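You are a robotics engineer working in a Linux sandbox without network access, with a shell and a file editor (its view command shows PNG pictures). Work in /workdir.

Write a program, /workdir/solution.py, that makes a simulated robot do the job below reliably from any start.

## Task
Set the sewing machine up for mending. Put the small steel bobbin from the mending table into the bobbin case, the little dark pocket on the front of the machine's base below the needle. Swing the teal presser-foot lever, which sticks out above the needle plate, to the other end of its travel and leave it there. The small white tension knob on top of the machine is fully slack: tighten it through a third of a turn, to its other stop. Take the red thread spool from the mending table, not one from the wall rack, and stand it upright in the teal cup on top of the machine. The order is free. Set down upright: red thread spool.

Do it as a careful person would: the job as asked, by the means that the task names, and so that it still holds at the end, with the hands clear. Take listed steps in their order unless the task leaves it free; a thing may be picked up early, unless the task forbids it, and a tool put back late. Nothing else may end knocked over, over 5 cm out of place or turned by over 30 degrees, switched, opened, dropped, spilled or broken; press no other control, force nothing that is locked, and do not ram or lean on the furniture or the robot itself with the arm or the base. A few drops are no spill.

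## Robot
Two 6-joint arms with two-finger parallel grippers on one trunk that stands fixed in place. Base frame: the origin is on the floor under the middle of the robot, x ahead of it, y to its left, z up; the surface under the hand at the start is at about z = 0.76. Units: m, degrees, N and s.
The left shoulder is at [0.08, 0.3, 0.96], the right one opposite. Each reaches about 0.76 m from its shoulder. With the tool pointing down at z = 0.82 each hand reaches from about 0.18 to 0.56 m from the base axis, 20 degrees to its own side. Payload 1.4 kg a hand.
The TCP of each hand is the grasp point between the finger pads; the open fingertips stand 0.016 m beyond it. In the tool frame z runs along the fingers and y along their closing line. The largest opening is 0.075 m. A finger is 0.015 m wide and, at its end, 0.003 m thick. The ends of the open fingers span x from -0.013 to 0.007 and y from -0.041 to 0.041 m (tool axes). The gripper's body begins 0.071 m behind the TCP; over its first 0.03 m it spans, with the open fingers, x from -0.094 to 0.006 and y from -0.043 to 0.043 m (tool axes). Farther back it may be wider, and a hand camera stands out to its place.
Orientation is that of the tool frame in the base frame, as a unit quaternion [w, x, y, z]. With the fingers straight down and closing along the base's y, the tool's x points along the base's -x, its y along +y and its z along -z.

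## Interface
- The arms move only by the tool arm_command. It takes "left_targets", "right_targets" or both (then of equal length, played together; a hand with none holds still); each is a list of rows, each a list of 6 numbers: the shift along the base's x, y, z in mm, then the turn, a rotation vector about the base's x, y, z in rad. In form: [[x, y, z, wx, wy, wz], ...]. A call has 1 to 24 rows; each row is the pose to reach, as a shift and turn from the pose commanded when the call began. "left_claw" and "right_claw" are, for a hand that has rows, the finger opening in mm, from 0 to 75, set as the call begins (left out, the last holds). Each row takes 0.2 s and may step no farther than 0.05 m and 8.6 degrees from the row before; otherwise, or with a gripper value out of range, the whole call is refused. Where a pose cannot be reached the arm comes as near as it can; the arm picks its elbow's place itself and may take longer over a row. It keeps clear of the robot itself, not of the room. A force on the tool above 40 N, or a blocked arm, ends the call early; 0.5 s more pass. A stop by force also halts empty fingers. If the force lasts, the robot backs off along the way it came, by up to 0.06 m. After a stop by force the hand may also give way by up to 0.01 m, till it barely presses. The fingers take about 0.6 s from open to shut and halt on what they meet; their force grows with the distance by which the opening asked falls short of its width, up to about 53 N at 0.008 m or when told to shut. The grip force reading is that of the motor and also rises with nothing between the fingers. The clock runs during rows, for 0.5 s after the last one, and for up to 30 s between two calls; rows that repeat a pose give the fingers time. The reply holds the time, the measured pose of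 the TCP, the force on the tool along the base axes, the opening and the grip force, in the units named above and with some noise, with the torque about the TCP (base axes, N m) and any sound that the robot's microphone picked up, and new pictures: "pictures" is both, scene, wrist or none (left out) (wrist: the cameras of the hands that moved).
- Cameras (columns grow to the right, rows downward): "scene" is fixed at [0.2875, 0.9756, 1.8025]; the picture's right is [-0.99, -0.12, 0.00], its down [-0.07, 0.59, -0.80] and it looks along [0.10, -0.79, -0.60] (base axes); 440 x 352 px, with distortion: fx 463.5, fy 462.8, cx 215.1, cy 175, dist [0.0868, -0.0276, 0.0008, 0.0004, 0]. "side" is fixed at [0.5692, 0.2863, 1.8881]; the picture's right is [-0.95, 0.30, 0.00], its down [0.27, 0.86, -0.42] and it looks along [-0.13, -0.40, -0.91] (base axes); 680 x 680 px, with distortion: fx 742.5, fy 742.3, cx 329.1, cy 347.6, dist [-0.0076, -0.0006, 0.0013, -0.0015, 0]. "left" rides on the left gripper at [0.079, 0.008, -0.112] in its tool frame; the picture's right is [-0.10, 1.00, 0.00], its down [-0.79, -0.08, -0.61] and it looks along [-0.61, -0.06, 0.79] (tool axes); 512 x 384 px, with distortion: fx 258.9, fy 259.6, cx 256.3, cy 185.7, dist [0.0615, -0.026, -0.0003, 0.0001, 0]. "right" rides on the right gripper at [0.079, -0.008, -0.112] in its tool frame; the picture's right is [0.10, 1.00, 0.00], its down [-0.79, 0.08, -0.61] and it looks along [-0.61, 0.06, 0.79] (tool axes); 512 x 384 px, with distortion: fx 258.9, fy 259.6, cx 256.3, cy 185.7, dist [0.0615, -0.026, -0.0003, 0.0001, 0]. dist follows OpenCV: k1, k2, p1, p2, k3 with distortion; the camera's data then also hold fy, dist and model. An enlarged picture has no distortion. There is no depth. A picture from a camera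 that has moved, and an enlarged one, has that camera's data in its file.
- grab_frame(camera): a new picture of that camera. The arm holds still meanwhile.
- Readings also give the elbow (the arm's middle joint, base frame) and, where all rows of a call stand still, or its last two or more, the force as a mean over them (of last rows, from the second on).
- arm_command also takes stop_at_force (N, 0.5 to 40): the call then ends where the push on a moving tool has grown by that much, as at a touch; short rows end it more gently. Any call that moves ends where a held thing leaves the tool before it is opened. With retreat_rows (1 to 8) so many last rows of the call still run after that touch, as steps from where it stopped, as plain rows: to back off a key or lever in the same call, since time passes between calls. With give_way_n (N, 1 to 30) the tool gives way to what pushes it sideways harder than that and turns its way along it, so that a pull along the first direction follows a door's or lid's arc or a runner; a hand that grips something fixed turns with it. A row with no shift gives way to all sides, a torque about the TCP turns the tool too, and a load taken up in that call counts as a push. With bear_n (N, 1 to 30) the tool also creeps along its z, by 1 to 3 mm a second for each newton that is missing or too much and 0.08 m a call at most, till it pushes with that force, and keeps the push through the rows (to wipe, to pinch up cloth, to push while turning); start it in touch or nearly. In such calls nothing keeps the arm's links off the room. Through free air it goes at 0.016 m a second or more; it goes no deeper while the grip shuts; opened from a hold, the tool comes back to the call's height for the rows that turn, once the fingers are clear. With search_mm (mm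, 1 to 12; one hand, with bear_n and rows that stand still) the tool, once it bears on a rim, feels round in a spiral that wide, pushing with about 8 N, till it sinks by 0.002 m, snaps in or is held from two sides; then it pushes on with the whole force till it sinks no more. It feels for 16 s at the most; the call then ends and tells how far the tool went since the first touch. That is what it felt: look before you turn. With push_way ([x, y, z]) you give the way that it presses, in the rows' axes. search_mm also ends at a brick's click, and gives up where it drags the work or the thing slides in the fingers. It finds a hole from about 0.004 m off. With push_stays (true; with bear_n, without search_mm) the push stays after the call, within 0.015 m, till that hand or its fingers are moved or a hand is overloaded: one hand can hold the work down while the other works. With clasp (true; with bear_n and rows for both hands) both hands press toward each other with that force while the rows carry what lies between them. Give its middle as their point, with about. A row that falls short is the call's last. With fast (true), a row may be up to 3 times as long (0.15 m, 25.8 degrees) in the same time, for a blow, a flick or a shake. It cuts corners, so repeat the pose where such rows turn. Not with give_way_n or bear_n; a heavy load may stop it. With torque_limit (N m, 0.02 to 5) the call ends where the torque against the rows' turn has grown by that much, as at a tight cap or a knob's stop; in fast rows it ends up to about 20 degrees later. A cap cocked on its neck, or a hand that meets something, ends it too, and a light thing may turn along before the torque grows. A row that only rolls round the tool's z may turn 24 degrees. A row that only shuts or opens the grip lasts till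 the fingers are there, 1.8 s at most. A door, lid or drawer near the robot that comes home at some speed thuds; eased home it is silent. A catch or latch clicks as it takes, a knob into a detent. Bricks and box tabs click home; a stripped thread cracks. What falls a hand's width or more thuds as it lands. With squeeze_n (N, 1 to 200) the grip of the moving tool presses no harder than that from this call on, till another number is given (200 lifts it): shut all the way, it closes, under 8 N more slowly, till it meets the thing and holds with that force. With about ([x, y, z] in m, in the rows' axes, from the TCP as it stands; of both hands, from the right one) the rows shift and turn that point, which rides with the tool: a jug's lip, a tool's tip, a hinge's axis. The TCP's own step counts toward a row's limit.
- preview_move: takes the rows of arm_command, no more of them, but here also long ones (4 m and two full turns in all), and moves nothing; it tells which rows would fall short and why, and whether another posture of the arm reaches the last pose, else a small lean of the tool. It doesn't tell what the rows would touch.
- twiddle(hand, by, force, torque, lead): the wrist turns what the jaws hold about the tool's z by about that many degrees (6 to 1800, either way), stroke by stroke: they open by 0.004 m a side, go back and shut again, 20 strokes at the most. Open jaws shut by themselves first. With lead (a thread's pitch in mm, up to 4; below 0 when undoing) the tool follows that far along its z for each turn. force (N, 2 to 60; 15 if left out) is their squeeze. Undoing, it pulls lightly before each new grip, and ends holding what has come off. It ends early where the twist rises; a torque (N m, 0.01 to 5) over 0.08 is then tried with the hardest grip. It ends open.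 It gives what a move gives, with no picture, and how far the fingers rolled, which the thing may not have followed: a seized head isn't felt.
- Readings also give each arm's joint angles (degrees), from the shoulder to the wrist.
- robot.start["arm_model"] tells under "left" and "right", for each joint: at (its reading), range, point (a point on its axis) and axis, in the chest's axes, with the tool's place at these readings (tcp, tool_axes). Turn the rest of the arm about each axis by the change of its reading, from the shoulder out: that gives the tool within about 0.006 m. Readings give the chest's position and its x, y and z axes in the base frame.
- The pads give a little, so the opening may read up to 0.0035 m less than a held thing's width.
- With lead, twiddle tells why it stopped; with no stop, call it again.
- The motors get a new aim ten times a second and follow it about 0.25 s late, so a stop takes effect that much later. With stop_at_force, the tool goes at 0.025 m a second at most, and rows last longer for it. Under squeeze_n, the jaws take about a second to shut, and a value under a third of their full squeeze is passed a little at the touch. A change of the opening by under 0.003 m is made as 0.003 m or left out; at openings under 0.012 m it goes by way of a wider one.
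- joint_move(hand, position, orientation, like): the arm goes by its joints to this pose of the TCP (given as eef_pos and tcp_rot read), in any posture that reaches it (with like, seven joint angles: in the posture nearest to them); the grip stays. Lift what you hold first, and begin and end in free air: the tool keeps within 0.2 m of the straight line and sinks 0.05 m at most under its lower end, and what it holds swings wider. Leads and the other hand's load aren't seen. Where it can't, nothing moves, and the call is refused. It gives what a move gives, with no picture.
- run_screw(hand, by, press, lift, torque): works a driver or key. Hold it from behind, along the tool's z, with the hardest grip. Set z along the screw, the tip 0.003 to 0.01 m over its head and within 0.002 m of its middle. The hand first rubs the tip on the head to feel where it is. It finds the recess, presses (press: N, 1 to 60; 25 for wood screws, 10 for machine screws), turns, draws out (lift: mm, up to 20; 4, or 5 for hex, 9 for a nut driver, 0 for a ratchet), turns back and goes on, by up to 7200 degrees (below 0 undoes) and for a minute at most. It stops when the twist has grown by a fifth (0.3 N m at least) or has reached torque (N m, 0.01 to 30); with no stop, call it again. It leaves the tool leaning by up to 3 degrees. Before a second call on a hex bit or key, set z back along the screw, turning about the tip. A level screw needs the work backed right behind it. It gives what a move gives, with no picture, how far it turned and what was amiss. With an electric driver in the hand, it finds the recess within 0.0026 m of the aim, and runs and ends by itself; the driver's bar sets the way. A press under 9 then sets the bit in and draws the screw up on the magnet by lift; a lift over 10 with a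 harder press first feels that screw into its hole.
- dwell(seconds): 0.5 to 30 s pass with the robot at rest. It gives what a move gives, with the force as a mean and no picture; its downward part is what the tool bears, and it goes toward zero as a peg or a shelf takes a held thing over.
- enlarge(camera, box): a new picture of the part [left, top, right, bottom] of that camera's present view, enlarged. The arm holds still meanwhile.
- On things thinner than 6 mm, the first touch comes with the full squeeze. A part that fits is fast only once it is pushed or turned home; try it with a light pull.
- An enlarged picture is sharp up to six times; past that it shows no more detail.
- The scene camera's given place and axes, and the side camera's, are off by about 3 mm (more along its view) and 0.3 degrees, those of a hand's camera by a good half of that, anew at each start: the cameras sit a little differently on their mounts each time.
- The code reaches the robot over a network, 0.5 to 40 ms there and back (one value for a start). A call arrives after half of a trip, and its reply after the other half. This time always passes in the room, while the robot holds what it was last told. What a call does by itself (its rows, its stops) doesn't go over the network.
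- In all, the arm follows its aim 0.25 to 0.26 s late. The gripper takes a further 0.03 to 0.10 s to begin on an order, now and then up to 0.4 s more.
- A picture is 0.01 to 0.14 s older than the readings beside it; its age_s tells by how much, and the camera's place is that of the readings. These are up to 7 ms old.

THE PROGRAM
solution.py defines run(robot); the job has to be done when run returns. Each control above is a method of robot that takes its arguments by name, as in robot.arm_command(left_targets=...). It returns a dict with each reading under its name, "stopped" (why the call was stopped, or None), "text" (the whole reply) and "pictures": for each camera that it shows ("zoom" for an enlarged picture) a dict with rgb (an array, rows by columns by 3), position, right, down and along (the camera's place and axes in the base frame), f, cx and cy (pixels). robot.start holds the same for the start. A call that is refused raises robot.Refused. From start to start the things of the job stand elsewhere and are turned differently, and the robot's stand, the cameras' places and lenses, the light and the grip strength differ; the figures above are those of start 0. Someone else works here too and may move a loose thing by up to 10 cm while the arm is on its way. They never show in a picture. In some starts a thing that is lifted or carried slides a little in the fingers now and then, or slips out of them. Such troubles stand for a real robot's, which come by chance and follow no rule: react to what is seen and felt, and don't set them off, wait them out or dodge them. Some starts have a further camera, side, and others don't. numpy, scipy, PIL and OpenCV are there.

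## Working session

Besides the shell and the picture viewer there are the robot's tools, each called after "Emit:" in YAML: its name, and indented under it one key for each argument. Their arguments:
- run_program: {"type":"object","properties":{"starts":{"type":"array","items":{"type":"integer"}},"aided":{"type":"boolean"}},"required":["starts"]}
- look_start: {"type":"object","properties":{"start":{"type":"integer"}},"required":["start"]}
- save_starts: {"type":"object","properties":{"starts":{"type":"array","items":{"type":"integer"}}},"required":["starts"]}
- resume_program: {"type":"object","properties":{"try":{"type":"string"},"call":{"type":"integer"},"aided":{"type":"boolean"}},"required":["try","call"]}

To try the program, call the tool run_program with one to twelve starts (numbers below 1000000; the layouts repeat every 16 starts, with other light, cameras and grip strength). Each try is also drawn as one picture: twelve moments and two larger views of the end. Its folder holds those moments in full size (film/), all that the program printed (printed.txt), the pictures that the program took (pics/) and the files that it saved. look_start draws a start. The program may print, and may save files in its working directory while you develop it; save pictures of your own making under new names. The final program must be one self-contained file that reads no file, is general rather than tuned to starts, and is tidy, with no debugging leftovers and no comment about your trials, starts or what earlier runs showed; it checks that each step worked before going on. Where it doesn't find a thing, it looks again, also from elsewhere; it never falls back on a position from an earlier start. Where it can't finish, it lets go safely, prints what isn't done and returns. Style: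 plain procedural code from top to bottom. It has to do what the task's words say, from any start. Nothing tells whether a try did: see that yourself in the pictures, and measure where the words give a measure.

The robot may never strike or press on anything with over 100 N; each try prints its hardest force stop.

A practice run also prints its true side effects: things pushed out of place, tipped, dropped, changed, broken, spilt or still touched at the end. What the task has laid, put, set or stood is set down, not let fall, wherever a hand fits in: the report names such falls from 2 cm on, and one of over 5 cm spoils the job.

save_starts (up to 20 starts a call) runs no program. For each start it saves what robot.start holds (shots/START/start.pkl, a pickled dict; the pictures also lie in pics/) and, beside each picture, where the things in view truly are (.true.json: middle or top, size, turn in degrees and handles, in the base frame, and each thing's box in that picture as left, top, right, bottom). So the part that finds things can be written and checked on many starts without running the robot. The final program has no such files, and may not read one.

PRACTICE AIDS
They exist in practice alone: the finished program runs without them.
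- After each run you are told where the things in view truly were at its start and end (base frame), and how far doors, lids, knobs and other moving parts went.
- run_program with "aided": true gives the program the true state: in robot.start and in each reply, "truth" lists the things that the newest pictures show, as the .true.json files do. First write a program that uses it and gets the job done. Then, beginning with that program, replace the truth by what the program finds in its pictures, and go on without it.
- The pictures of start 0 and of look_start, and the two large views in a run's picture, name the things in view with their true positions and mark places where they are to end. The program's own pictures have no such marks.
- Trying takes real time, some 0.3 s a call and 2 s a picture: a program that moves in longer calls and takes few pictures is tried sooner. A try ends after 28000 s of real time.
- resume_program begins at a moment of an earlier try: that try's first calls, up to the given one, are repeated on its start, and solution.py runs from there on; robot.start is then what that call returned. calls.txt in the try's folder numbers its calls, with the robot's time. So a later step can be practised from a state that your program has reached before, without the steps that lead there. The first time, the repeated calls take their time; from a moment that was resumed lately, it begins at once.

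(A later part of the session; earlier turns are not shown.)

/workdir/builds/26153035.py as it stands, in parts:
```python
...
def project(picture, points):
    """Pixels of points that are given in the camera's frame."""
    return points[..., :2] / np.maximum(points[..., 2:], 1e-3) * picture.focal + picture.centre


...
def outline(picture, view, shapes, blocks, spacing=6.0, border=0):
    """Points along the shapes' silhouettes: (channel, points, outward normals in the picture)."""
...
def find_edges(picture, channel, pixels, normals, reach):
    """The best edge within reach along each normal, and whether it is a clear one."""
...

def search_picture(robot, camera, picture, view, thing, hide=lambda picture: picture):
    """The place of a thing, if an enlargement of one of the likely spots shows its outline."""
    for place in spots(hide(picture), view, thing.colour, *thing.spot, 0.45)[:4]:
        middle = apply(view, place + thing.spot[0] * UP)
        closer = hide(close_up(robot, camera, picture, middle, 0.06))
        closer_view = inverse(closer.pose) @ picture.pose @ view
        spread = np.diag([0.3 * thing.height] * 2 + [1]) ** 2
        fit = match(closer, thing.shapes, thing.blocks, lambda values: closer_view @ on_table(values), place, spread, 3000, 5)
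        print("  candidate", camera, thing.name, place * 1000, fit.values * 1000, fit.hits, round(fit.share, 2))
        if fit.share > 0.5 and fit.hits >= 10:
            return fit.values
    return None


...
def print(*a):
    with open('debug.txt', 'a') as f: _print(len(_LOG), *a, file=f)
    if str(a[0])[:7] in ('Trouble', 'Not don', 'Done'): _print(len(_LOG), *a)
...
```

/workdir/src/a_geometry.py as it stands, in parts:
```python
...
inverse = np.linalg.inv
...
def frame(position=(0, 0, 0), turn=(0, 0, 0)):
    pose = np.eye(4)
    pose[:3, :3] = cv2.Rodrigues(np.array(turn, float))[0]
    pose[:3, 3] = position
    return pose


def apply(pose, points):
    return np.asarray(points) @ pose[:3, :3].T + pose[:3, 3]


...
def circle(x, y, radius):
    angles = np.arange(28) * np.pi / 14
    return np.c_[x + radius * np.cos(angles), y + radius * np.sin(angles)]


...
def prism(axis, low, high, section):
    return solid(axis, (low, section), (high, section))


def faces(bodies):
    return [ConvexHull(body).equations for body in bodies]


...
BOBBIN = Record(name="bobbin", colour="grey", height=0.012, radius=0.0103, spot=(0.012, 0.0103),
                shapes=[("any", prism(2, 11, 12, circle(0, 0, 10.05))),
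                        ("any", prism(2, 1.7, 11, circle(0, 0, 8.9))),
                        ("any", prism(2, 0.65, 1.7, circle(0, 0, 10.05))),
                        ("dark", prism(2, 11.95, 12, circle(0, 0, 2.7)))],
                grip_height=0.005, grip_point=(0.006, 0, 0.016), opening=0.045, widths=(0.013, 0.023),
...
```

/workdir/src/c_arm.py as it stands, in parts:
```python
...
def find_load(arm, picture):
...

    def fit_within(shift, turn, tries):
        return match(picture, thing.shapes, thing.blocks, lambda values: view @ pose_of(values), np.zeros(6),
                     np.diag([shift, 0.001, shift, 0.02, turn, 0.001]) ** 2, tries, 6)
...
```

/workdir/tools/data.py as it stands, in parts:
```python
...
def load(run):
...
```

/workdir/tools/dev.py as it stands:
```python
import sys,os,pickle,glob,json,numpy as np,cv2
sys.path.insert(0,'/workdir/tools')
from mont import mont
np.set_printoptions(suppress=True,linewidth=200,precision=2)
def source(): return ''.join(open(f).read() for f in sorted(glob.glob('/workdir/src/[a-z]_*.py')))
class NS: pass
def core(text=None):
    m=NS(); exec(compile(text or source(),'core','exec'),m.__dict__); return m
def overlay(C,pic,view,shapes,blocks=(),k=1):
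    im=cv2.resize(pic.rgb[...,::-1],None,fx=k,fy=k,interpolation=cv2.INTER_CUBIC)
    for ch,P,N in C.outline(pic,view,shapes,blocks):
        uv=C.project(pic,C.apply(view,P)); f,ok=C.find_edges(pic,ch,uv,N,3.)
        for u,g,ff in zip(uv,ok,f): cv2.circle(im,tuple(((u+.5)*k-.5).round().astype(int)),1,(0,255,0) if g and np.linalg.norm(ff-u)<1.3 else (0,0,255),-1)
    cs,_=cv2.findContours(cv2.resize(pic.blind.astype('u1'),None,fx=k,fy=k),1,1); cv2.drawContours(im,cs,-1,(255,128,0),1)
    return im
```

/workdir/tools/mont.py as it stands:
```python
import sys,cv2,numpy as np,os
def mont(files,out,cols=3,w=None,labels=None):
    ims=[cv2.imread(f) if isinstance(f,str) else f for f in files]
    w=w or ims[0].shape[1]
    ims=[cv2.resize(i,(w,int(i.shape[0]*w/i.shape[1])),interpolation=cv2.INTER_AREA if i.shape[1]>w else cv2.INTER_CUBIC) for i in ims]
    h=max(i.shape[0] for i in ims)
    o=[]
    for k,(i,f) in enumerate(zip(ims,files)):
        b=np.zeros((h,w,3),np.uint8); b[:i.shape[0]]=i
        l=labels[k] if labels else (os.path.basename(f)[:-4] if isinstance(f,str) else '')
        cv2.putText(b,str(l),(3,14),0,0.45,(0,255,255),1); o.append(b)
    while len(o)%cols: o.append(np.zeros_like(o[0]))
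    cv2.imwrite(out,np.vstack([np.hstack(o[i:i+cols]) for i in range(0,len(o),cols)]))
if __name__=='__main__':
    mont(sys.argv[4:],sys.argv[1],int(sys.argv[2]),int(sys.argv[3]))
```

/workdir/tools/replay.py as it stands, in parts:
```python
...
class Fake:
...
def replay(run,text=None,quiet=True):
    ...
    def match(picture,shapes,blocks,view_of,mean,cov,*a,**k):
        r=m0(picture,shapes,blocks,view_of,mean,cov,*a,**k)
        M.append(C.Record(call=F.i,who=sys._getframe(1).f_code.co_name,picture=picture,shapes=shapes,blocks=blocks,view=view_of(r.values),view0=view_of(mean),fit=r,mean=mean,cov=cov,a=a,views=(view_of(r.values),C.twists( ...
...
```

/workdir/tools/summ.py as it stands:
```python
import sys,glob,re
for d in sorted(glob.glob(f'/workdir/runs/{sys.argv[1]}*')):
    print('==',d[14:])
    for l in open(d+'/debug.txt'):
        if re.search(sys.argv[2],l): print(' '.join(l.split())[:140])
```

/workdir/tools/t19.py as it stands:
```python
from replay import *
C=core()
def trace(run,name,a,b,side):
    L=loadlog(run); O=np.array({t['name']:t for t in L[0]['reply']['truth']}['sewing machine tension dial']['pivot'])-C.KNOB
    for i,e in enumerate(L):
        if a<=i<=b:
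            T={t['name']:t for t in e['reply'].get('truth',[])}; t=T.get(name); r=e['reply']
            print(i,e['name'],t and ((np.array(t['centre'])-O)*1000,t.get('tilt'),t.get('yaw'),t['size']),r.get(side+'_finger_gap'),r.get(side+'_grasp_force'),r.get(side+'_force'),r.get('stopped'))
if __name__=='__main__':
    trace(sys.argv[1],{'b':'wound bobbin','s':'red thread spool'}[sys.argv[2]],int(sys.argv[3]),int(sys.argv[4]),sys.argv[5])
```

Emit:
run_program:
  starts: [0,1,2,6,7]
  aided: true

```text
start 0: the program ran to its end; ended at 214 s after 185 calls; force stops 0; side effects: none; picture: runs/014_start0/film.png
truly, at the start (base frame, m): wound bobbin middle [0.39, 0.032, 0.766], turned -129.0 degrees; sewing machine bobbin case top [0.543, 0.046, 0.792], turned -90.0 degrees; sewing machine foot lever middle [0.589, 0.002, 0.948], turned to 0.0 degrees (shut 0.0, open 35.0); sewing machine tension dial middle [0.658, -0.04, 1.06], turned to 0.0 degrees (shut 0.0, open 120.0); red thread spool middle [0.372, -0.269, 0.787], turned 171.0 degrees; sewing machine spool cup top [0.668, -0.19, 1.052], turned -90.0 degrees; blue thread spool middle [0.448, -0.35, 0.787], turned 0.0 degrees; denim patch middle [0.447, 0.243, 0.761], its own corners [[0.488, 0.166, 0.761], [0.513, 0.292, 0.761], [0.408, 0.319, 0.761], [0.384, 0.193, 0.761]], 100% lying open; white thread spool middle [0.458, -0.39, 0.787], turned 0.0 degrees; sewing machine power switch middle [0.556, -0.25, 0.796], turned to -0.0 degrees (shut 0.0, open 20.0); sewing machine stitch dial middle [0.581, -0.225, 0.9], turned to 0.0 degrees (shut 0.0, open 120.0); sewing machine hand wheel middle [0.658, -0.302, 1.0], turned to -0.0 degrees (shut 0.0, open 360.0); bobbin winder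 spindle middle [0.6, -0.48, 0.8], turned to -0.0 degrees (shut 0.0, open 360.0); bobbin winder button middle [0.56, -0.52, 0.797], slid to -0.0 (shut 0.0, open 0.003); sewing machine middle [0.633, -0.1, 0.916], turned -90.0 degrees; bobbin winder middle [0.588, -0.52, 0.788], turned -90.0 degrees
truly, at the end (base frame, m): wound bobbin middle [0.546, 0.043, 0.805], turned -70.0 degrees; sewing machine bobbin case top [0.543, 0.046, 0.792], turned -90.0 degrees; sewing machine foot lever middle [0.6, 0.002, 0.914], turned to 35.0 degrees (shut 0.0, open 35.0); sewing machine tension dial middle [0.658, -0.04, 1.06], turned to 120.0 degrees (shut 0.0, open 120.0); red thread spool middle [0.67, -0.192, 1.081], turned 164.0 degrees; sewing machine spool cup top [0.668, -0.19, 1.052], turned -90.0 degrees; blue thread spool middle [0.448, -0.35, 0.787], turned 0.0 degrees; white thread spool middle [0.458, -0.39, 0.787], turned 0.0 degrees; denim patch middle [0.447, 0.243, 0.761], its own corners [[0.488, 0.166, 0.761], [0.513, 0.292, 0.761], [0.408, 0.319, 0.761], [0.384, 0.193, 0.761]], 100% lying open; sewing machine stitch dial middle [0.581, -0.225, 0.9], turned to 0.0 degrees (shut 0.0, open 120.0); sewing machine power switch middle [0.556, -0.25, 0.796], turned to -0.0 degrees (shut 0.0, open 20.0); sewing machine hand wheel middle [0.658, -0.302, 1.0], turned to -0.0 degrees (shut 0.0, open 360.0); bobbin winder button middle [0.56, -0.52, 0.797], slid to -0.0 (shut 0.0, open 0.003); sewing machine start button middle [0.604, 0.048, 0.94], slid to -0.0 (shut 0.0, open 0.003); bobbin winder spindle middle [0.6, -0.48, 0.8], turned to -0.0 degrees (shut 0.0, open 360.0); sewing machine middle [0.633, -0.1, 0.916], turned -90.0 degrees
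truly, parts that move: sewing machine foot lever turns from 0 (shut) to 35 (open) degrees: 0 at the start, 0 to 35 on the way, 35 at the end; sewing machine tension dial turns from 0 (shut) to 120 (open) degrees: 0 at the start, 0 to 120 on the way, 120 at the end; sewing machine power switch turns from 0 (shut) to 20 (open) degrees: -0 at the start, -0 to -0 on the way, -0 at the end; sewing machine stitch dial turns from 0 (shut) to 120 (open) degrees: 0 at the start, 0 to 0 on the way, 0 at the end; sewing machine hand wheel turns from 0 (shut) to 360 (open) degrees: -0 at the start, -0 to -0 on the way, -0 at the end; bobbin winder spindle turns from 0 (shut) to 360 (open) degrees: -0 at the start, -0 to -0 on the way, -0 at the end; bobbin winder button slides from 0 (shut) to 3 (open) mm: -0 at the start, -0 to -0 on the way, -0 at the end; sewing machine needle bar slides from 0 (shut) to 24 (open) mm: -0 at the start, -0 to -0 on the way, -0 at the end
183 Trouble: not seated bobbin

start 1: the program ran to its end; ended at 301 s after 273 calls; force stops 0; side effects: none; picture: runs/014_start1/film.png
truly, at the start (base frame, m): wound bobbin middle [0.411, 0.042, 0.766], turned -140.0 degrees; sewing machine bobbin case top [0.543, 0.046, 0.792], turned -90.0 degrees; sewing machine foot lever middle [0.589, 0.002, 0.948], turned to 0.0 degrees (shut 0.0, open 35.0); sewing machine tension dial middle [0.658, -0.04, 1.06], turned to 0.0 degrees (shut 0.0, open 120.0); red thread spool middle [0.447, -0.216, 0.787], turned 126.0 degrees; sewing machine spool cup top [0.668, -0.19, 1.052], turned -90.0 degrees; blue thread spool middle [0.448, -0.35, 0.787], turned 0.0 degrees; denim patch middle [0.447, 0.243, 0.761], its own corners [[0.488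, 0.166, 0.761], [0.513, 0.292, 0.761], [0.408, 0.319, 0.761], [0.384, 0.193, 0.761]], 100% lying open; white thread spool middle [0.458, -0.39, 0.787], turned 0.0 degrees; sewing machine power switch middle [0.556, -0.25, 0.796], turned to -0.0 degrees (shut 0.0, open 20.0); sewing machine stitch dial middle [0.581, -0.225, 0.9], turned to 0.0 degrees (shut 0.0, open 120.0); bobbin winder spindle middle [0.6, -0.48, 0.8], turned to -0.0 degrees (shut 0.0, open 360.0); sewing machine hand wheel middle [0.658, -0.302, 1.0], turned to -0.0 degrees (shut 0.0, open 360.0); bobbin winder button middle [0.56, -0.52, 0.797], slid to -0.0 (shut 0.0, open 0.003); bobbin winder middle [0.588, -0.52, 0.788], turned -90.0 degrees; sewing machine middle [0.633, -0.1, 0.916], turned -90.0 degrees
truly, at the end (base frame, m): wound bobbin middle [0.544, 0.047, 0.8], turned -121.0 degrees; sewing machine bobbin case top [0.543, 0.046, 0.792], turned -90.0 degrees; sewing machine foot lever middle [0.6, 0.002, 0.914], turned to 35.0 degrees (shut 0.0, open 35.0); sewing machine tension dial middle [0.658, -0.04, 1.06], turned to 120.0 degrees (shut 0.0, open 120.0); red thread spool middle [0.671, -0.192, 1.081], turned 124.0 degrees; sewing machine spool cup top [0.668, -0.19, 1.052], turned -90.0 degrees; blue thread spool middle [0.448, -0.35, 0.787], turned 0.0 degrees; white thread spool middle [0.458, -0.39, 0.787], turned 0.0 degrees; sewing machine stitch dial middle [0.581, -0.225, 0.9], turned to 0.0 degrees (shut 0.0, open 120.0); denim patch middle [0.447, 0.243, 0.761], its own corners [[0.488, 0.166, 0.761], [0.513, 0.292, 0.761], [0.408, 0.319, 0.761], [0.384, 0.193, 0.761]], 100% lying open; sewing machine power switch middle [0.556, -0.25, 0.796], turned to -0.0 degrees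 (shut 0.0, open 20.0); sewing machine hand wheel middle [0.658, -0.302, 1.0], turned to -0.0 degrees (shut 0.0, open 360.0); bobbin winder button middle [0.56, -0.52, 0.797], slid to -0.0 (shut 0.0, open 0.003); sewing machine middle [0.633, -0.1, 0.916], turned -90.0 degrees; bobbin winder spindle middle [0.6, -0.48, 0.8], turned to -0.0 degrees (shut 0.0, open 360.0); sewing machine start button middle [0.604, 0.048, 0.94], slid to -0.0 (shut 0.0, open 0.003)
truly, parts that move: sewing machine foot lever turns from 0 (shut) to 35 (open) degrees: 0 at the start, 0 to 35 on the way, 35 at the end; sewing machine tension dial turns from 0 (shut) to 120 (open) degrees: 0 at the start, 0 to 120 on the way, 120 at the end; sewing machine power switch turns from 0 (shut) to 20 (open) degrees: -0 at the start, -0 to -0 on the way, -0 at the end; sewing machine stitch dial turns from 0 (shut) to 120 (open) degrees: 0 at the start, 0 to 0 on the way, 0 at the end; bobbin winder spindle turns from 0 (shut) to 360 (open) degrees: -0 at the start, -0 to -0 on the way, -0 at the end; sewing machine hand wheel turns from 0 (shut) to 360 (open) degrees: -0 at the start, -0 to -0 on the way, -0 at the end; bobbin winder button slides from 0 (shut) to 3 (open) mm: -0 at the start, -0 to -0 on the way, -0 at the end; sewing machine start button slides from 0 (shut) to 3 (open) mm: -0 at the start, -0 to -0 on the way, -0 at the end
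184 Trouble with the bobbin: no bobbin
271 Trouble: not seated bobbin

start 2: the program ran to its end; ended at 205 s after 177 calls; force stops 0; side effects: none; picture: runs/014_start2/film.png
truly, at the start (base frame, m): wound bobbin middle [0.433, -0.047, 0.766], turned 54.0 degrees; sewing machine bobbin case top [0.543, 0.046, 0.792], turned -90.0 degrees; sewing machine foot lever middle [0.589, 0.002, 0.948], turned to 0.0 degrees (shut 0.0, open 35.0); sewing machine tension dial middle [0.658, -0.04, 1.06], turned to 0.0 degrees (shut 0.0, open 120.0); red thread spool middle [0.387, -0.208, 0.787], turned 107.0 degrees; sewing machine spool cup top [0.668, -0.19, 1.052], turned -90.0 degrees; blue thread spool middle [0.448, -0.35, 0.787], turned 0.0 degrees; denim patch middle [0.447, 0.243, 0.761], its own corners [[0.488, 0.166, 0.761], [0.513, 0.292, 0.761], [0.408, 0.319, 0.761], [0.384, 0.193, 0.761]], 100% lying open; white thread spool middle [0.458, -0.39, 0.787], turned 0.0 degrees; sewing machine power switch middle [0.556, -0.25, 0.796], turned to -0.0 degrees (shut 0.0, open 20.0); sewing machine stitch dial middle [0.581, -0.225, 0.9], turned to 0.0 degrees (shut 0.0, open 120.0); bobbin winder spindle middle [0.6, -0.48, 0.8], turned to -0.0 degrees (shut 0.0, open 360.0); sewing machine hand wheel middle [0.658, -0.302, 1.0], turned to -0.0 degrees (shut 0.0, open 360.0); bobbin winder button middle [0.56, -0.52, 0.797], slid to -0.0 (shut 0.0, open 0.003); bobbin winder middle [0.588, -0.52, 0.788], turned -90.0 degrees; sewing machine middle [0.633, -0.1, 0.916], turned -90.0 degrees
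truly, at the end (base frame, m): wound bobbin middle [0.546, 0.043, 0.805], turned 107.0 degrees; sewing machine bobbin case top [0.543, 0.046, 0.792], turned -90.0 degrees; sewing machine foot lever middle [0.6, 0.002, 0.914], turned to 35.0 degrees (shut 0.0, open 35.0); sewing machine tension dial middle [0.658, -0.04, 1.06], turned to 120.0 degrees (shut 0.0, open 120.0); red thread spool middle [0.67, -0.191, 1.081], turned 79.0 degrees; sewing machine spool cup top [0.668, -0.19, 1.052], turned -90.0 degrees; blue thread spool middle [0.448, -0.35, 0.787], turned 0.0 degrees; white thread spool middle [0.458, -0.39, 0.787], turned 0.0 degrees; denim patch middle [0.447, 0.243, 0.761], its own corners [[0.488, 0.166, 0.761], [0.513, 0.292, 0.761], [0.408, 0.319, 0.761], [0.384, 0.193, 0.761]], 100% lying open; sewing machine stitch dial middle [0.581, -0.225, 0.9], turned to 0.0 degrees (shut 0.0, open 120.0); sewing machine power switch middle [0.556, -0.25, 0.796], turned to -0.0 degrees (shut 0.0, open 20.0); sewing machine hand wheel middle [0.658, -0.302, 1.0], turned to 0.0 degrees (shut 0.0, open 360.0); sewing machine start button middle [0.604, 0.048, 0.94], slid to -0.0 (shut 0.0, open 0.003); bobbin winder button middle [0.56, -0.52, 0.797], slid to -0.0 (shut 0.0, open 0.003); bobbin winder spindle middle [0.6, -0.48, 0.8], turned to -0.0 degrees (shut 0.0, open 360.0); sewing machine middle [0.633, -0.1, 0.916], turned -90.0 degrees
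truly, parts that move: sewing machine foot lever turns from 0 (shut) to 35 (open) degrees: 0 at the start, 0 to 35 on the way, 35 at the end; sewing machine tension dial turns from 0 (shut) to 120 (open) degrees: 0 at the start, 0 to 120 on the way, 120 at the end; sewing machine power switch turns from 0 (shut) to 20 (open) degrees: -0 at the start, -0 to -0 on the way, -0 at the end; sewing machine stitch dial turns from 0 (shut) to 120 (open) degrees: 0 at the start, 0 to 0 on the way, 0 at the end; bobbin winder spindle turns from 0 (shut) to 360 (open) degrees: -0 at the start, -0 to -0 on the way, -0 at the end; sewing machine hand wheel turns from 0 (shut) to 360 (open) degrees: -0 at the start, -0 to -0 on the way, 0 at the end; bobbin winder button slides from 0 (shut) to 3 (open) mm: -0 at the start, -0 to -0 on the way, -0 at the end; sewing machine needle bar slides from 0 (shut) to 24 (open) mm: -0 at the start, -0 to -0 on the way, -0 at the end
175 Trouble: not seated bobbin

start 6: the program ran to its end; ended at 239 s after 202 calls; force stops 0; side effects: none; picture: runs/014_start6/film.png
truly, at the start (base frame, m): wound bobbin middle [0.472, 0.004, 0.766], turned 135.0 degrees; sewing machine bobbin case top [0.543, 0.096, 0.792], turned -90.0 degrees; sewing machine foot lever middle [0.589, 0.052, 0.948], turned to 0.0 degrees (shut 0.0, open 35.0); sewing machine tension dial middle [0.658, 0.01, 1.06], turned to 0.0 degrees (shut 0.0, open 120.0); red thread spool middle [0.447, -0.111, 0.787], turned 175.0 degrees; sewing machine spool cup top [0.668, -0.14, 1.052], turned -90.0 degrees; blue thread spool middle [0.448, -0.3, 0.787], turned 0.0 degrees; white thread spool middle [0.458, -0.34, 0.787], turned 0.0 degrees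; denim patch middle [0.447, 0.293, 0.761], its own corners [[0.488, 0.216, 0.761], [0.513, 0.342, 0.761], [0.408, 0.369, 0.761], [0.384, 0.243, 0.761]], 100% lying open; sewing machine power switch middle [0.556, -0.2, 0.796], turned to -0.0 degrees (shut 0.0, open 20.0); sewing machine stitch dial middle [0.581, -0.175, 0.9], turned to 0.0 degrees (shut 0.0, open 120.0); bobbin winder button middle [0.56, -0.47, 0.797], slid to -0.0 (shut 0.0, open 0.003); bobbin winder spindle middle [0.6, -0.43, 0.8], turned to -0.0 degrees (shut 0.0, open 360.0); bobbin winder middle [0.588, -0.47, 0.788], turned -90.0 degrees; sewing machine hand wheel middle [0.658, -0.252, 1.0], turned to -0.0 degrees (shut 0.0, open 360.0); sewing machine needle bar middle [0.636, 0.096, 0.914], slid to -0.0 (shut 0.0, open 0.024)
truly, at the end (base frame, m): wound bobbin middle [0.545, 0.098, 0.8], turned 173.0 degrees; sewing machine bobbin case top [0.543, 0.096, 0.792], turned -90.0 degrees; sewing machine foot lever middle [0.6, 0.052, 0.914], turned to 35.0 degrees (shut 0.0, open 35.0); sewing machine tension dial middle [0.658, 0.01, 1.06], turned to 120.0 degrees (shut 0.0, open 120.0); red thread spool middle [0.67, -0.139, 1.081], turned -133.0 degrees; sewing machine spool cup top [0.668, -0.14, 1.052], turned -90.0 degrees; blue thread spool middle [0.448, -0.3, 0.787], turned 0.0 degrees; white thread spool middle [0.458, -0.34, 0.787], turned 0.0 degrees; denim patch middle [0.447, 0.293, 0.761], its own corners [[0.488, 0.216, 0.761], [0.513, 0.342, 0.761], [0.408, 0.369, 0.761], [0.384, 0.243, 0.761]], 100% lying open; sewing machine stitch dial middle [0.581, -0.175, 0.9], turned to 0.0 degrees (shut 0.0, open 120.0); sewing machine power switch middle [0.556, -0.2, 0.796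], turned to -0.0 degrees (shut 0.0, open 20.0); sewing machine hand wheel middle [0.658, -0.252, 1.0], turned to 0.0 degrees (shut 0.0, open 360.0); bobbin winder button middle [0.56, -0.47, 0.797], slid to -0.0 (shut 0.0, open 0.003); sewing machine start button middle [0.604, 0.098, 0.94], slid to -0.0 (shut 0.0, open 0.003); bobbin winder spindle middle [0.6, -0.43, 0.8], turned to -0.0 degrees (shut 0.0, open 360.0); bobbin winder middle [0.588, -0.47, 0.788], turned -90.0 degrees
truly, parts that move: sewing machine foot lever turns from 0 (shut) to 35 (open) degrees: 0 at the start, 0 to 35 on the way, 35 at the end; sewing machine tension dial turns from 0 (shut) to 120 (open) degrees: 0 at the start, 0 to 120 on the way, 120 at the end; sewing machine power switch turns from 0 (shut) to 20 (open) degrees: -0 at the start, -0 to -0 on the way, -0 at the end; sewing machine stitch dial turns from 0 (shut) to 120 (open) degrees: 0 at the start, 0 to 0 on the way, 0 at the end; bobbin winder button slides from 0 (shut) to 3 (open) mm: -0 at the start, -0 to -0 on the way, -0 at the end; bobbin winder spindle turns from 0 (shut) to 360 (open) degrees: -0 at the start, -0 to -0 on the way, -0 at the end; sewing machine hand wheel turns from 0 (shut) to 360 (open) degrees: -0 at the start, -0 to -0 on the way, 0 at the end; sewing machine needle bar slides from 0 (shut) to 24 (open) mm: -0 at the start, -0 to -0 on the way, -0 at the end
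200 Trouble: not seated bobbin

start 7: the program ran to its end; ended at 205 s after 175 calls; force stops 0; side effects: none; picture: runs/014_start7/film.png
truly, at the start (base frame, m): wound bobbin middle [0.362, 0.004, 0.766], turned 137.0 degrees; sewing machine bobbin case top [0.493, 0.096, 0.792], turned -90.0 degrees; sewing machine foot lever middle [0.539, 0.052, 0.948], turned to 0.0 degrees (shut 0.0, open 35.0); sewing machine tension dial middle [0.608, 0.01, 1.06], turned to 0.0 degrees (shut 0.0, open 120.0); red thread spool middle [0.319, -0.13, 0.787], turned -34.0 degrees; sewing machine spool cup top [0.618, -0.14, 1.052], turned -90.0 degrees; blue thread spool middle [0.398, -0.3, 0.787], turned 0.0 degrees; white thread spool middle [0.408, -0.34, 0.787], turned 0.0 degrees; denim patch middle [0.397, 0.293, 0.761], its own corners [[0.438, 0.216, 0.761], [0.463, 0.342, 0.761], [0.358, 0.369, 0.761], [0.334, 0.243, 0.761]], 100% lying open; sewing machine power switch middle [0.506, -0.2, 0.796], turned to -0.0 degrees (shut 0.0, open 20.0); sewing machine stitch dial middle [0.531, -0.175, 0.9], turned to 0.0 degrees (shut 0.0, open 120.0); bobbin winder spindle middle [0.55, -0.43, 0.8], turned to -0.0 degrees (shut 0.0, open 360.0); bobbin winder button middle [0.51, -0.47, 0.797], slid to -0.0 (shut 0.0, open 0.003); bobbin winder middle [0.538, -0.47, 0.788], turned -90.0 degrees; sewing machine hand wheel middle [0.608, -0.252, 1.0], turned to -0.0 degrees (shut 0.0, open 360.0); sewing machine middle [0.583, -0.05, 0.916], turned -90.0 degrees
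truly, at the end (base frame, m): wound bobbin middle [0.494, 0.097, 0.8], turned -154.0 degrees; sewing machine bobbin case top [0.493, 0.096, 0.792], turned -90.0 degrees; sewing machine foot lever middle [0.55, 0.052, 0.914], turned to 35.0 degrees (shut 0.0, open 35.0); sewing machine tension dial middle [0.608, 0.01, 1.06], turned to 120.0 degrees (shut 0.0, open 120.0); red thread spool middle [0.621, -0.14, 1.081], turned -83.0 degrees; sewing machine spool cup top [0.618, -0.14, 1.052], turned -90.0 degrees; blue thread spool middle [0.398, -0.3, 0.787], turned 0.0 degrees; white thread spool middle [0.408, -0.34, 0.787], turned 0.0 degrees; sewing machine stitch dial middle [0.531, -0.175, 0.9], turned to 0.0 degrees (shut 0.0, open 120.0); sewing machine hand wheel middle [0.608, -0.252, 1.0], turned to -0.0 degrees (shut 0.0, open 360.0); sewing machine power switch middle [0.506, -0.2, 0.796], turned to -0.0 degrees (shut 0.0, open 20.0); denim patch middle [0.397, 0.293, 0.761], its own corners [[0.438, 0.216, 0.761], [0.463, 0.342, 0.761], [0.358, 0.369, 0.761], [0.334, 0.243, 0.761]], 100% lying open; bobbin winder button middle [0.51, -0.47, 0.797], slid to -0.0 (shut 0.0, open 0.003); bobbin winder spindle middle [0.55, -0.43, 0.8], turned to -0.0 degrees (shut 0.0, open 360.0); bobbin winder middle [0.538, -0.47, 0.788], turned -90.0 degrees; sewing machine middle [0.583, -0.05, 0.916], turned -90.0 degrees
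truly, parts that move: sewing machine foot lever turns from 0 (shut) to 35 (open) degrees: 0 at the start, 0 to 35 on the way, 35 at the end; sewing machine tension dial turns from 0 (shut) to 120 (open) degrees: 0 at the start, 0 to 120 on the way, 120 at the end; sewing machine power switch turns from 0 (shut) to 20 (open) degrees: -0 at the start, -0 to -0 on the way, -0 at the end; sewing machine stitch dial turns from 0 (shut) to 120 (open) degrees: 0 at the start, 0 to 0 on the way, 0 at the end; bobbin winder spindle turns from 0 (shut) to 360 (open) degrees: -0 at the start, -0 to -0 on the way, -0 at the end; bobbin winder button slides from 0 (shut) to 3 (open) mm: -0 at the start, -0 to -0 on the way, -0 at the end; sewing machine hand wheel turns from 0 (shut) to 360 (open) degrees: -0 at the start, -0 to -0 on the way, -0 at the end; sewing machine start button slides from 0 (shut) to 3 (open) mm: -0 at the start, -0 to -0 on the way, -0 at the end
173 Trouble: not seated bobbin
```

```bash
cd /workdir && for s in 0 2 1; do python3 tools/summ.py 014_start$s "foot|seated|reach|opened|settle " | tail -12; done; python3 tools/summ.py 014_start1 "bobbin" | head -14;  python3 tools/summ.py 014 "seated \["; cd tools; python3 t19.py 014_start0 b 174 179 left
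```

```text
155 lifted foot [-150.7 -11.3 -15. ] est-true [1.3 6.6 1. ] tilt 1 2 gap 0.0168
160 near foot [-73.4 3. 36.8] est-true [-3.4 0.2 -0.2] tilt 2 2 gap 0.0168
164 near foot [-43.9 0.1 37.9] est-true [-2. 0.4 -0.1] tilt 3 3 gap 0.0168
168 high foot [ 0. 1.6 29.9] est-true [-2.1 -0.1 -0.1] tilt 3 3 gap 0.0168
173 settle 0.0007484036190289165
174 hover foot [ 1.3 0.5 17.6] est-true [-1.8 -0.2 1.6] tilt 3 3 gap 0.0168
174 reach 4.8670284223244416
176 down foot [ 2.2 -2. 11.8] est-true [-2.9 -0.8 -0.2] tilt 3 3 gap 0.0168
178 back foot [ 1.1 -1.8 12.4] est-true [-3. -1.4 0.4] tilt 3 3 gap 0.0168
179 opened 0.0269
183 seated [ 0.1 3.9 -0.2 -0.1 0.1 0. ] 27 0.2 1.3
183 Trouble: not seated bobbin
143 lifted foot [-110.6 -89.5 -18.3] est-true [-1.4 3.4 0.7] tilt 2 2 gap 0.017
148 near foot [-81. 3. 36.4] est-true [-2.8 0. 0.4] tilt 2 2 gap 0.017
152 near foot [-46.5 3.3 40.1] est-true [-2.4 -0.6 1.1] tilt 1 1 gap 0.017
156 high foot [ 1.3 -0.8 29.7] est-true [-1.6 0.3 -0.3] tilt 1 1 gap 0.017
165 settle 0.000411548457342512
166 hover foot [ 0.6 -0. 18. ] est-true [-2.3 -2. 0. ] tilt 1 1 gap 0.017
166 reach 5.15160550934942
168 down foot [ 3.4 -1.3 11.4] est-true [-0.5 0.9 -0.6] tilt 1 2 gap 0.017
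170 back foot [ 0.8 -2.1 12. ] est-true [-2.1 -2. 0. ] tilt 1 2 gap 0.017
171 opened 0.027
175 seated [ 1.6 -4. 0.8 0.1 0. -0. ] 16 0.12 1.7
175 Trouble: not seated bobbin
239 lifted foot [-130.3 -5.6 -14. ] est-true [-1.4 -0.7 -1. ] tilt 1 2 gap 0.017
244 near foot [-80. 2.9 38.1] est-true [-2. -0.3 -0.9] tilt 2 3 gap 0.017
248 near foot [-49.3 1.8 39.1] est-true [-1.3 0.5 0.1] tilt 3 3 gap 0.017
252 high foot [-0.7 -0.5 30.3] est-true [-1.7 0.2 0.3] tilt 3 3 gap 0.017
261 settle 0.0015244761943272326
262 hover foot [ 0.7 1.1 17. ] est-true [-2.3 -0.2 0. ] tilt 4 4 gap 0.017
262 reach 7.041964710955001
264 down foot [ 1.7 -0. 12.7] est-true [-2.3 0.7 -1.3] tilt 3 2 gap 0.017
266 back foot [-1.9 0. 7.4] est-true [-2.9 -1.3 -0.6] tilt 3 2 gap 0.017
267 opened 0.027
271 seated [ 1.5 0.5 0.6 0. 0. -0. ] 48 0.36 0.8
271 Trouble: not seated bobbin
== 014_start1
124 candidate left bobbin [-238. 142. 0.] [-235.5 142.8 0. ] 74 0.87
129 track bobbin [-236.8 141.8] 90 0.61 0.3 True
132 track bobbin [-236.8 141.8] 82 0.54 0.9 True
135 track bobbin [-236.8 141.8] 33 0.22 1.3 True
140 candidate left bobbin [-238. 144. 0.] [-235.5 143.1 0. ] 73 0.86
145 track bobbin [-236.8 142. ] 88 0.6 0.3 True
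148 track bobbin [-236.8 141.8] 82 0.54 0.8 True
151 track bobbin [-236.8 141.8] 45 0.31 0.8 True
156 candidate left bobbin [-238. 142. 0.] [-235.5 142.9 0. ] 74 0.87
161 track bobbin [-236.7 142.1] 89 0.61 0.2 True
164 track bobbin [-236.7 141.8] 84 0.55 1.3 True
167 track bobbin [-236.7 141.8] 44 0.3 0.7 True
172 candidate left bobbin [-238. 144. 0.] [-235.4 143.1 0. ] 73 0.86
== 014_start0
118 seated [-0.1 -2.1 -0.8 0.2 0.6 -0. ] 92 0.55 1.3
183 seated [ 0.1 3.9 -0.2 -0.1 0.1 0. ] 27 0.2 1.3
== 014_start1
105 seated [-0.5 -2. -0.5 0.1 0.6 -0. ] 96 0.57 1.1
271 seated [ 1.5 0.5 0.6 0. 0. -0. ] 48 0.36 0.8
== 014_start2
102 seated [-0.5 -1.6 -0.7 -0.1 0. -0. ] 96 0.58 0.9
175 seated [ 1.6 -4. 0.8 0.1 0. -0. ] 16 0.12 1.7
== 014_start6
131 seated [-1.1 1.5 -0.6 -0.2 -0.2 -0. ] 94 0.56 0.9
200 seated [ 2.5 1.9 0.8 0. -0.1 -0. ] 50 0.36 1.3
== 014_start7
105 seated [ 0.2 -0.3 -0.4 -0.3 0.7 0. ] 95 0.57 0.9
173 seated [-0.3 1. 0.2 -0.1 -0.3 -0. ] 55 0.39 0.6
174 arm_command (array([-100.,  145.,   52.]), 3, -66.0, [0.021, 0.018, 0.012]) 0.0168 25.8 [-1.8, 1.6, 2.1] None
175 grab_frame (array([-100.,  145.,   52.]), 3, -66.0, [0.021, 0.018, 0.012]) None None None None
176 arm_command (array([-101.,  146.,   52.]), 3, -65.0, [0.021, 0.018, 0.012]) 0.0168 26.5 [3.3, -1.8, 0.0] None
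177 grab_frame (array([-101.,  146.,   52.]), 3, -65.0, [0.021, 0.018, 0.012]) None None None None
178 arm_command (array([-102.,  143.,   45.]), 48, -70.0, [0.021, 0.018, 0.012]) 0.0269 0.0 [3.7, -1.1, -1.3] None
179 arm_command (array([-102.,  143.,   45.]), 48, -70.0, [0.021, 0.018, 0.012]) 0.0269 0.0 [4.5, -2.1, -1.7] None
```

```bash
cd /workdir/tools && cat > t23.py <<'EOF'
from replay import *
data=[]
for run in('014_start0','014_start1','014_start2','014_start6','014_start7'):
    C,L,M=replay(run)
    ms=[m for m in M if m.shapes is C.BOBBIN.shapes and m.who!='search_picture']
    for m in ms[:3]+[m for m in ms if m.who=='fit_within'][:1]+ms[-2:]:
        data.append((run,m.call,m.who,m.picture,m.view))
pickle.dump([(a,b,c,dict(vars(p)),v) for a,b,c,p,v in data],open('../tmp/bob.pkl','wb'))
EOF
python3 t23.py >/dev/null; cat > t24.py <<'EOF'
from dev import *
C=core(); D=pickle.load(open('../tmp/bob.pkl','rb'))
def bobbin(p): return [("any",C.prism(2,p[0],11.7,C.circle(0,0,p[1]))),("any",C.prism(2,p[2],p[0],C.circle(0,0,p[3]))),("any",C.prism(2,p[4],p[2],C.circle(0,0,p[1]))),("dark",C.prism(2,11.65,11.7,C.circle(0,0,p[5])))]
p=np.array([10.65,10.17,1.15,9.05,.1,2.75]); n=len(p); D=[(a,b,c,C.Record(**q),v) for a,b,c,q,v in D]; ims=[];lab=[]
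for run,call,who,pic,v in D:
    if who=='seated' or run[-1]=='1': ims.append(overlay(C,pic,v,C.BOBBIN.shapes,C.BOBBIN.blocks+(C.faces([C.BOBBIN.holder])*0))[::-1,::-1][60:320,110:410].copy()); lab.append('%s %d'%(run[4:],call))
mont(ims[:18],'../tmp/m.png',5,360,lab)
D=[d for d in D if d[2]!='seated']; views=[]
for run,call,who,pic,v in D:
    sh=bobbin(p); bl=C.faces(b for _,b in sh[:3])
    f=C.match(pic,sh,bl,lambda x:v@C.frame(x[:3],x[3:]),np.zeros(6),np.diag([.002,.002,.002,.01,.01,.01])**2,3000,6); views.append(v@C.frame(f.values[:3],f.values[3:]))
    e=C.inverse(v)[:3,3]; e[2]=0; e/=-np.linalg.norm(e)
    print(run,call,who,'away %.1f up %.1f'%(f.values[:3]@e*1000,f.values[2]*1000),f.hits,round(f.share,2))
off=np.zeros((len(D),6)); p0=p.copy()
for reach in(4,3,3):
    rows=[];rhs=[]
    for i,(d,v) in enumerate(zip(D,views)):
        pic=d[3]; sh=bobbin(p); bl=C.faces(b for _,b in sh[:3]); v=v@C.frame(off[i,:3]/1000,off[i,3:]/100)
        for k,s in enumerate(sh):
            for ch,Q,Nn in C.outline(pic,v,[s],bl):
                uv=C.project(pic,C.apply(v,Q)); f,ok=C.find_edges(pic,ch,uv,Nn,reach); r=((f-uv)*Nn).sum(1); w=ok/(1+(3*r/reach)**2)
                W=np.linalg.pinv(np.c_[s[1],np.ones(len(s[1]))]); J=np.zeros((len(Q),n+6*len(D)))
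                for a in range(n):
                    dd=(bobbin(p+np.eye(n)[a]*.01)[k][1]-s[1]); dQ=np.c_[Q,np.ones(len(Q))]@W@dd
                    J[:,a]=((C.project(pic,C.apply(v,Q+dQ))-uv)*Nn).sum(1)/.01
                for a in range(6):
                    e=np.eye(6)[a]*.01; J[:,n+6*i+a]=((C.project(pic,C.apply(v@C.frame(e[:3]/1000,e[3:]/100),Q))-uv)*Nn).sum(1)/.01
                rows.append(J*w[:,None]); rhs.append(r*w)
    pr=np.r_[[.5,1e4,.5,.5,.5,.5],[.1,.1,.1,1,1,1]*len(D)]; A=np.vstack(rows+[np.diag(pr)]); b=np.concatenate(rhs+[-pr*np.r_[p-p0,off.ravel()]])
    x=np.linalg.lstsq(A,b,rcond=None)[0]; p=p+x[:n]; off+=x[n:].reshape(-1,6)
print(p)
EOF
python3 t24.py
```

```text
014_start0 141 track away 1.0 up -0.3 93 0.63
014_start0 144 track away 0.5 up 0.1 110 0.72
014_start0 147 track away 3.5 up -0.3 135 0.94
014_start0 153 fit_within away 1.7 up 0.1 100 0.68
014_start0 170 fit_within away 1.8 up 0.0 119 0.8
014_start1 128 track away -0.1 up -0.4 110 0.74
014_start1 131 track away 0.5 up -0.7 121 0.78
014_start1 134 track away 1.5 up -1.6 147 0.98
014_start1 237 fit_within away 1.3 up 0.1 91 0.62
014_start1 254 fit_within away 2.0 up -0.0 130 0.88
014_start2 127 track away 0.7 up -0.1 101 0.67
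014_start2 130 track away 1.1 up -0.1 133 0.85
014_start2 133 track away 2.6 up -0.2 143 0.97
014_start2 141 fit_within away 2.8 up -0.1 126 0.88
014_start2 158 fit_within away 2.1 up 0.0 128 0.86
014_start6 155 track away 0.8 up 0.0 89 0.6
014_start6 158 track away 1.3 up -0.2 126 0.81
014_start6 161 track away 1.9 up -0.1 145 0.98
014_start6 172 fit_within away 1.7 up 0.0 122 0.81
014_start6 189 fit_within away 1.8 up -0.0 124 0.83
014_start7 129 track away 1.0 up -0.3 100 0.68
014_start7 132 track away 0.7 up 0.1 111 0.72
014_start7 135 track away 3.2 up -0.3 145 0.99
014_start7 144 fit_within away 2.3 up -0.1 141 0.96
014_start7 161 fit_within away 1.9 up -0.0 136 0.91
[10.6  10.17  1.19  8.98  0.12  2.79]
```

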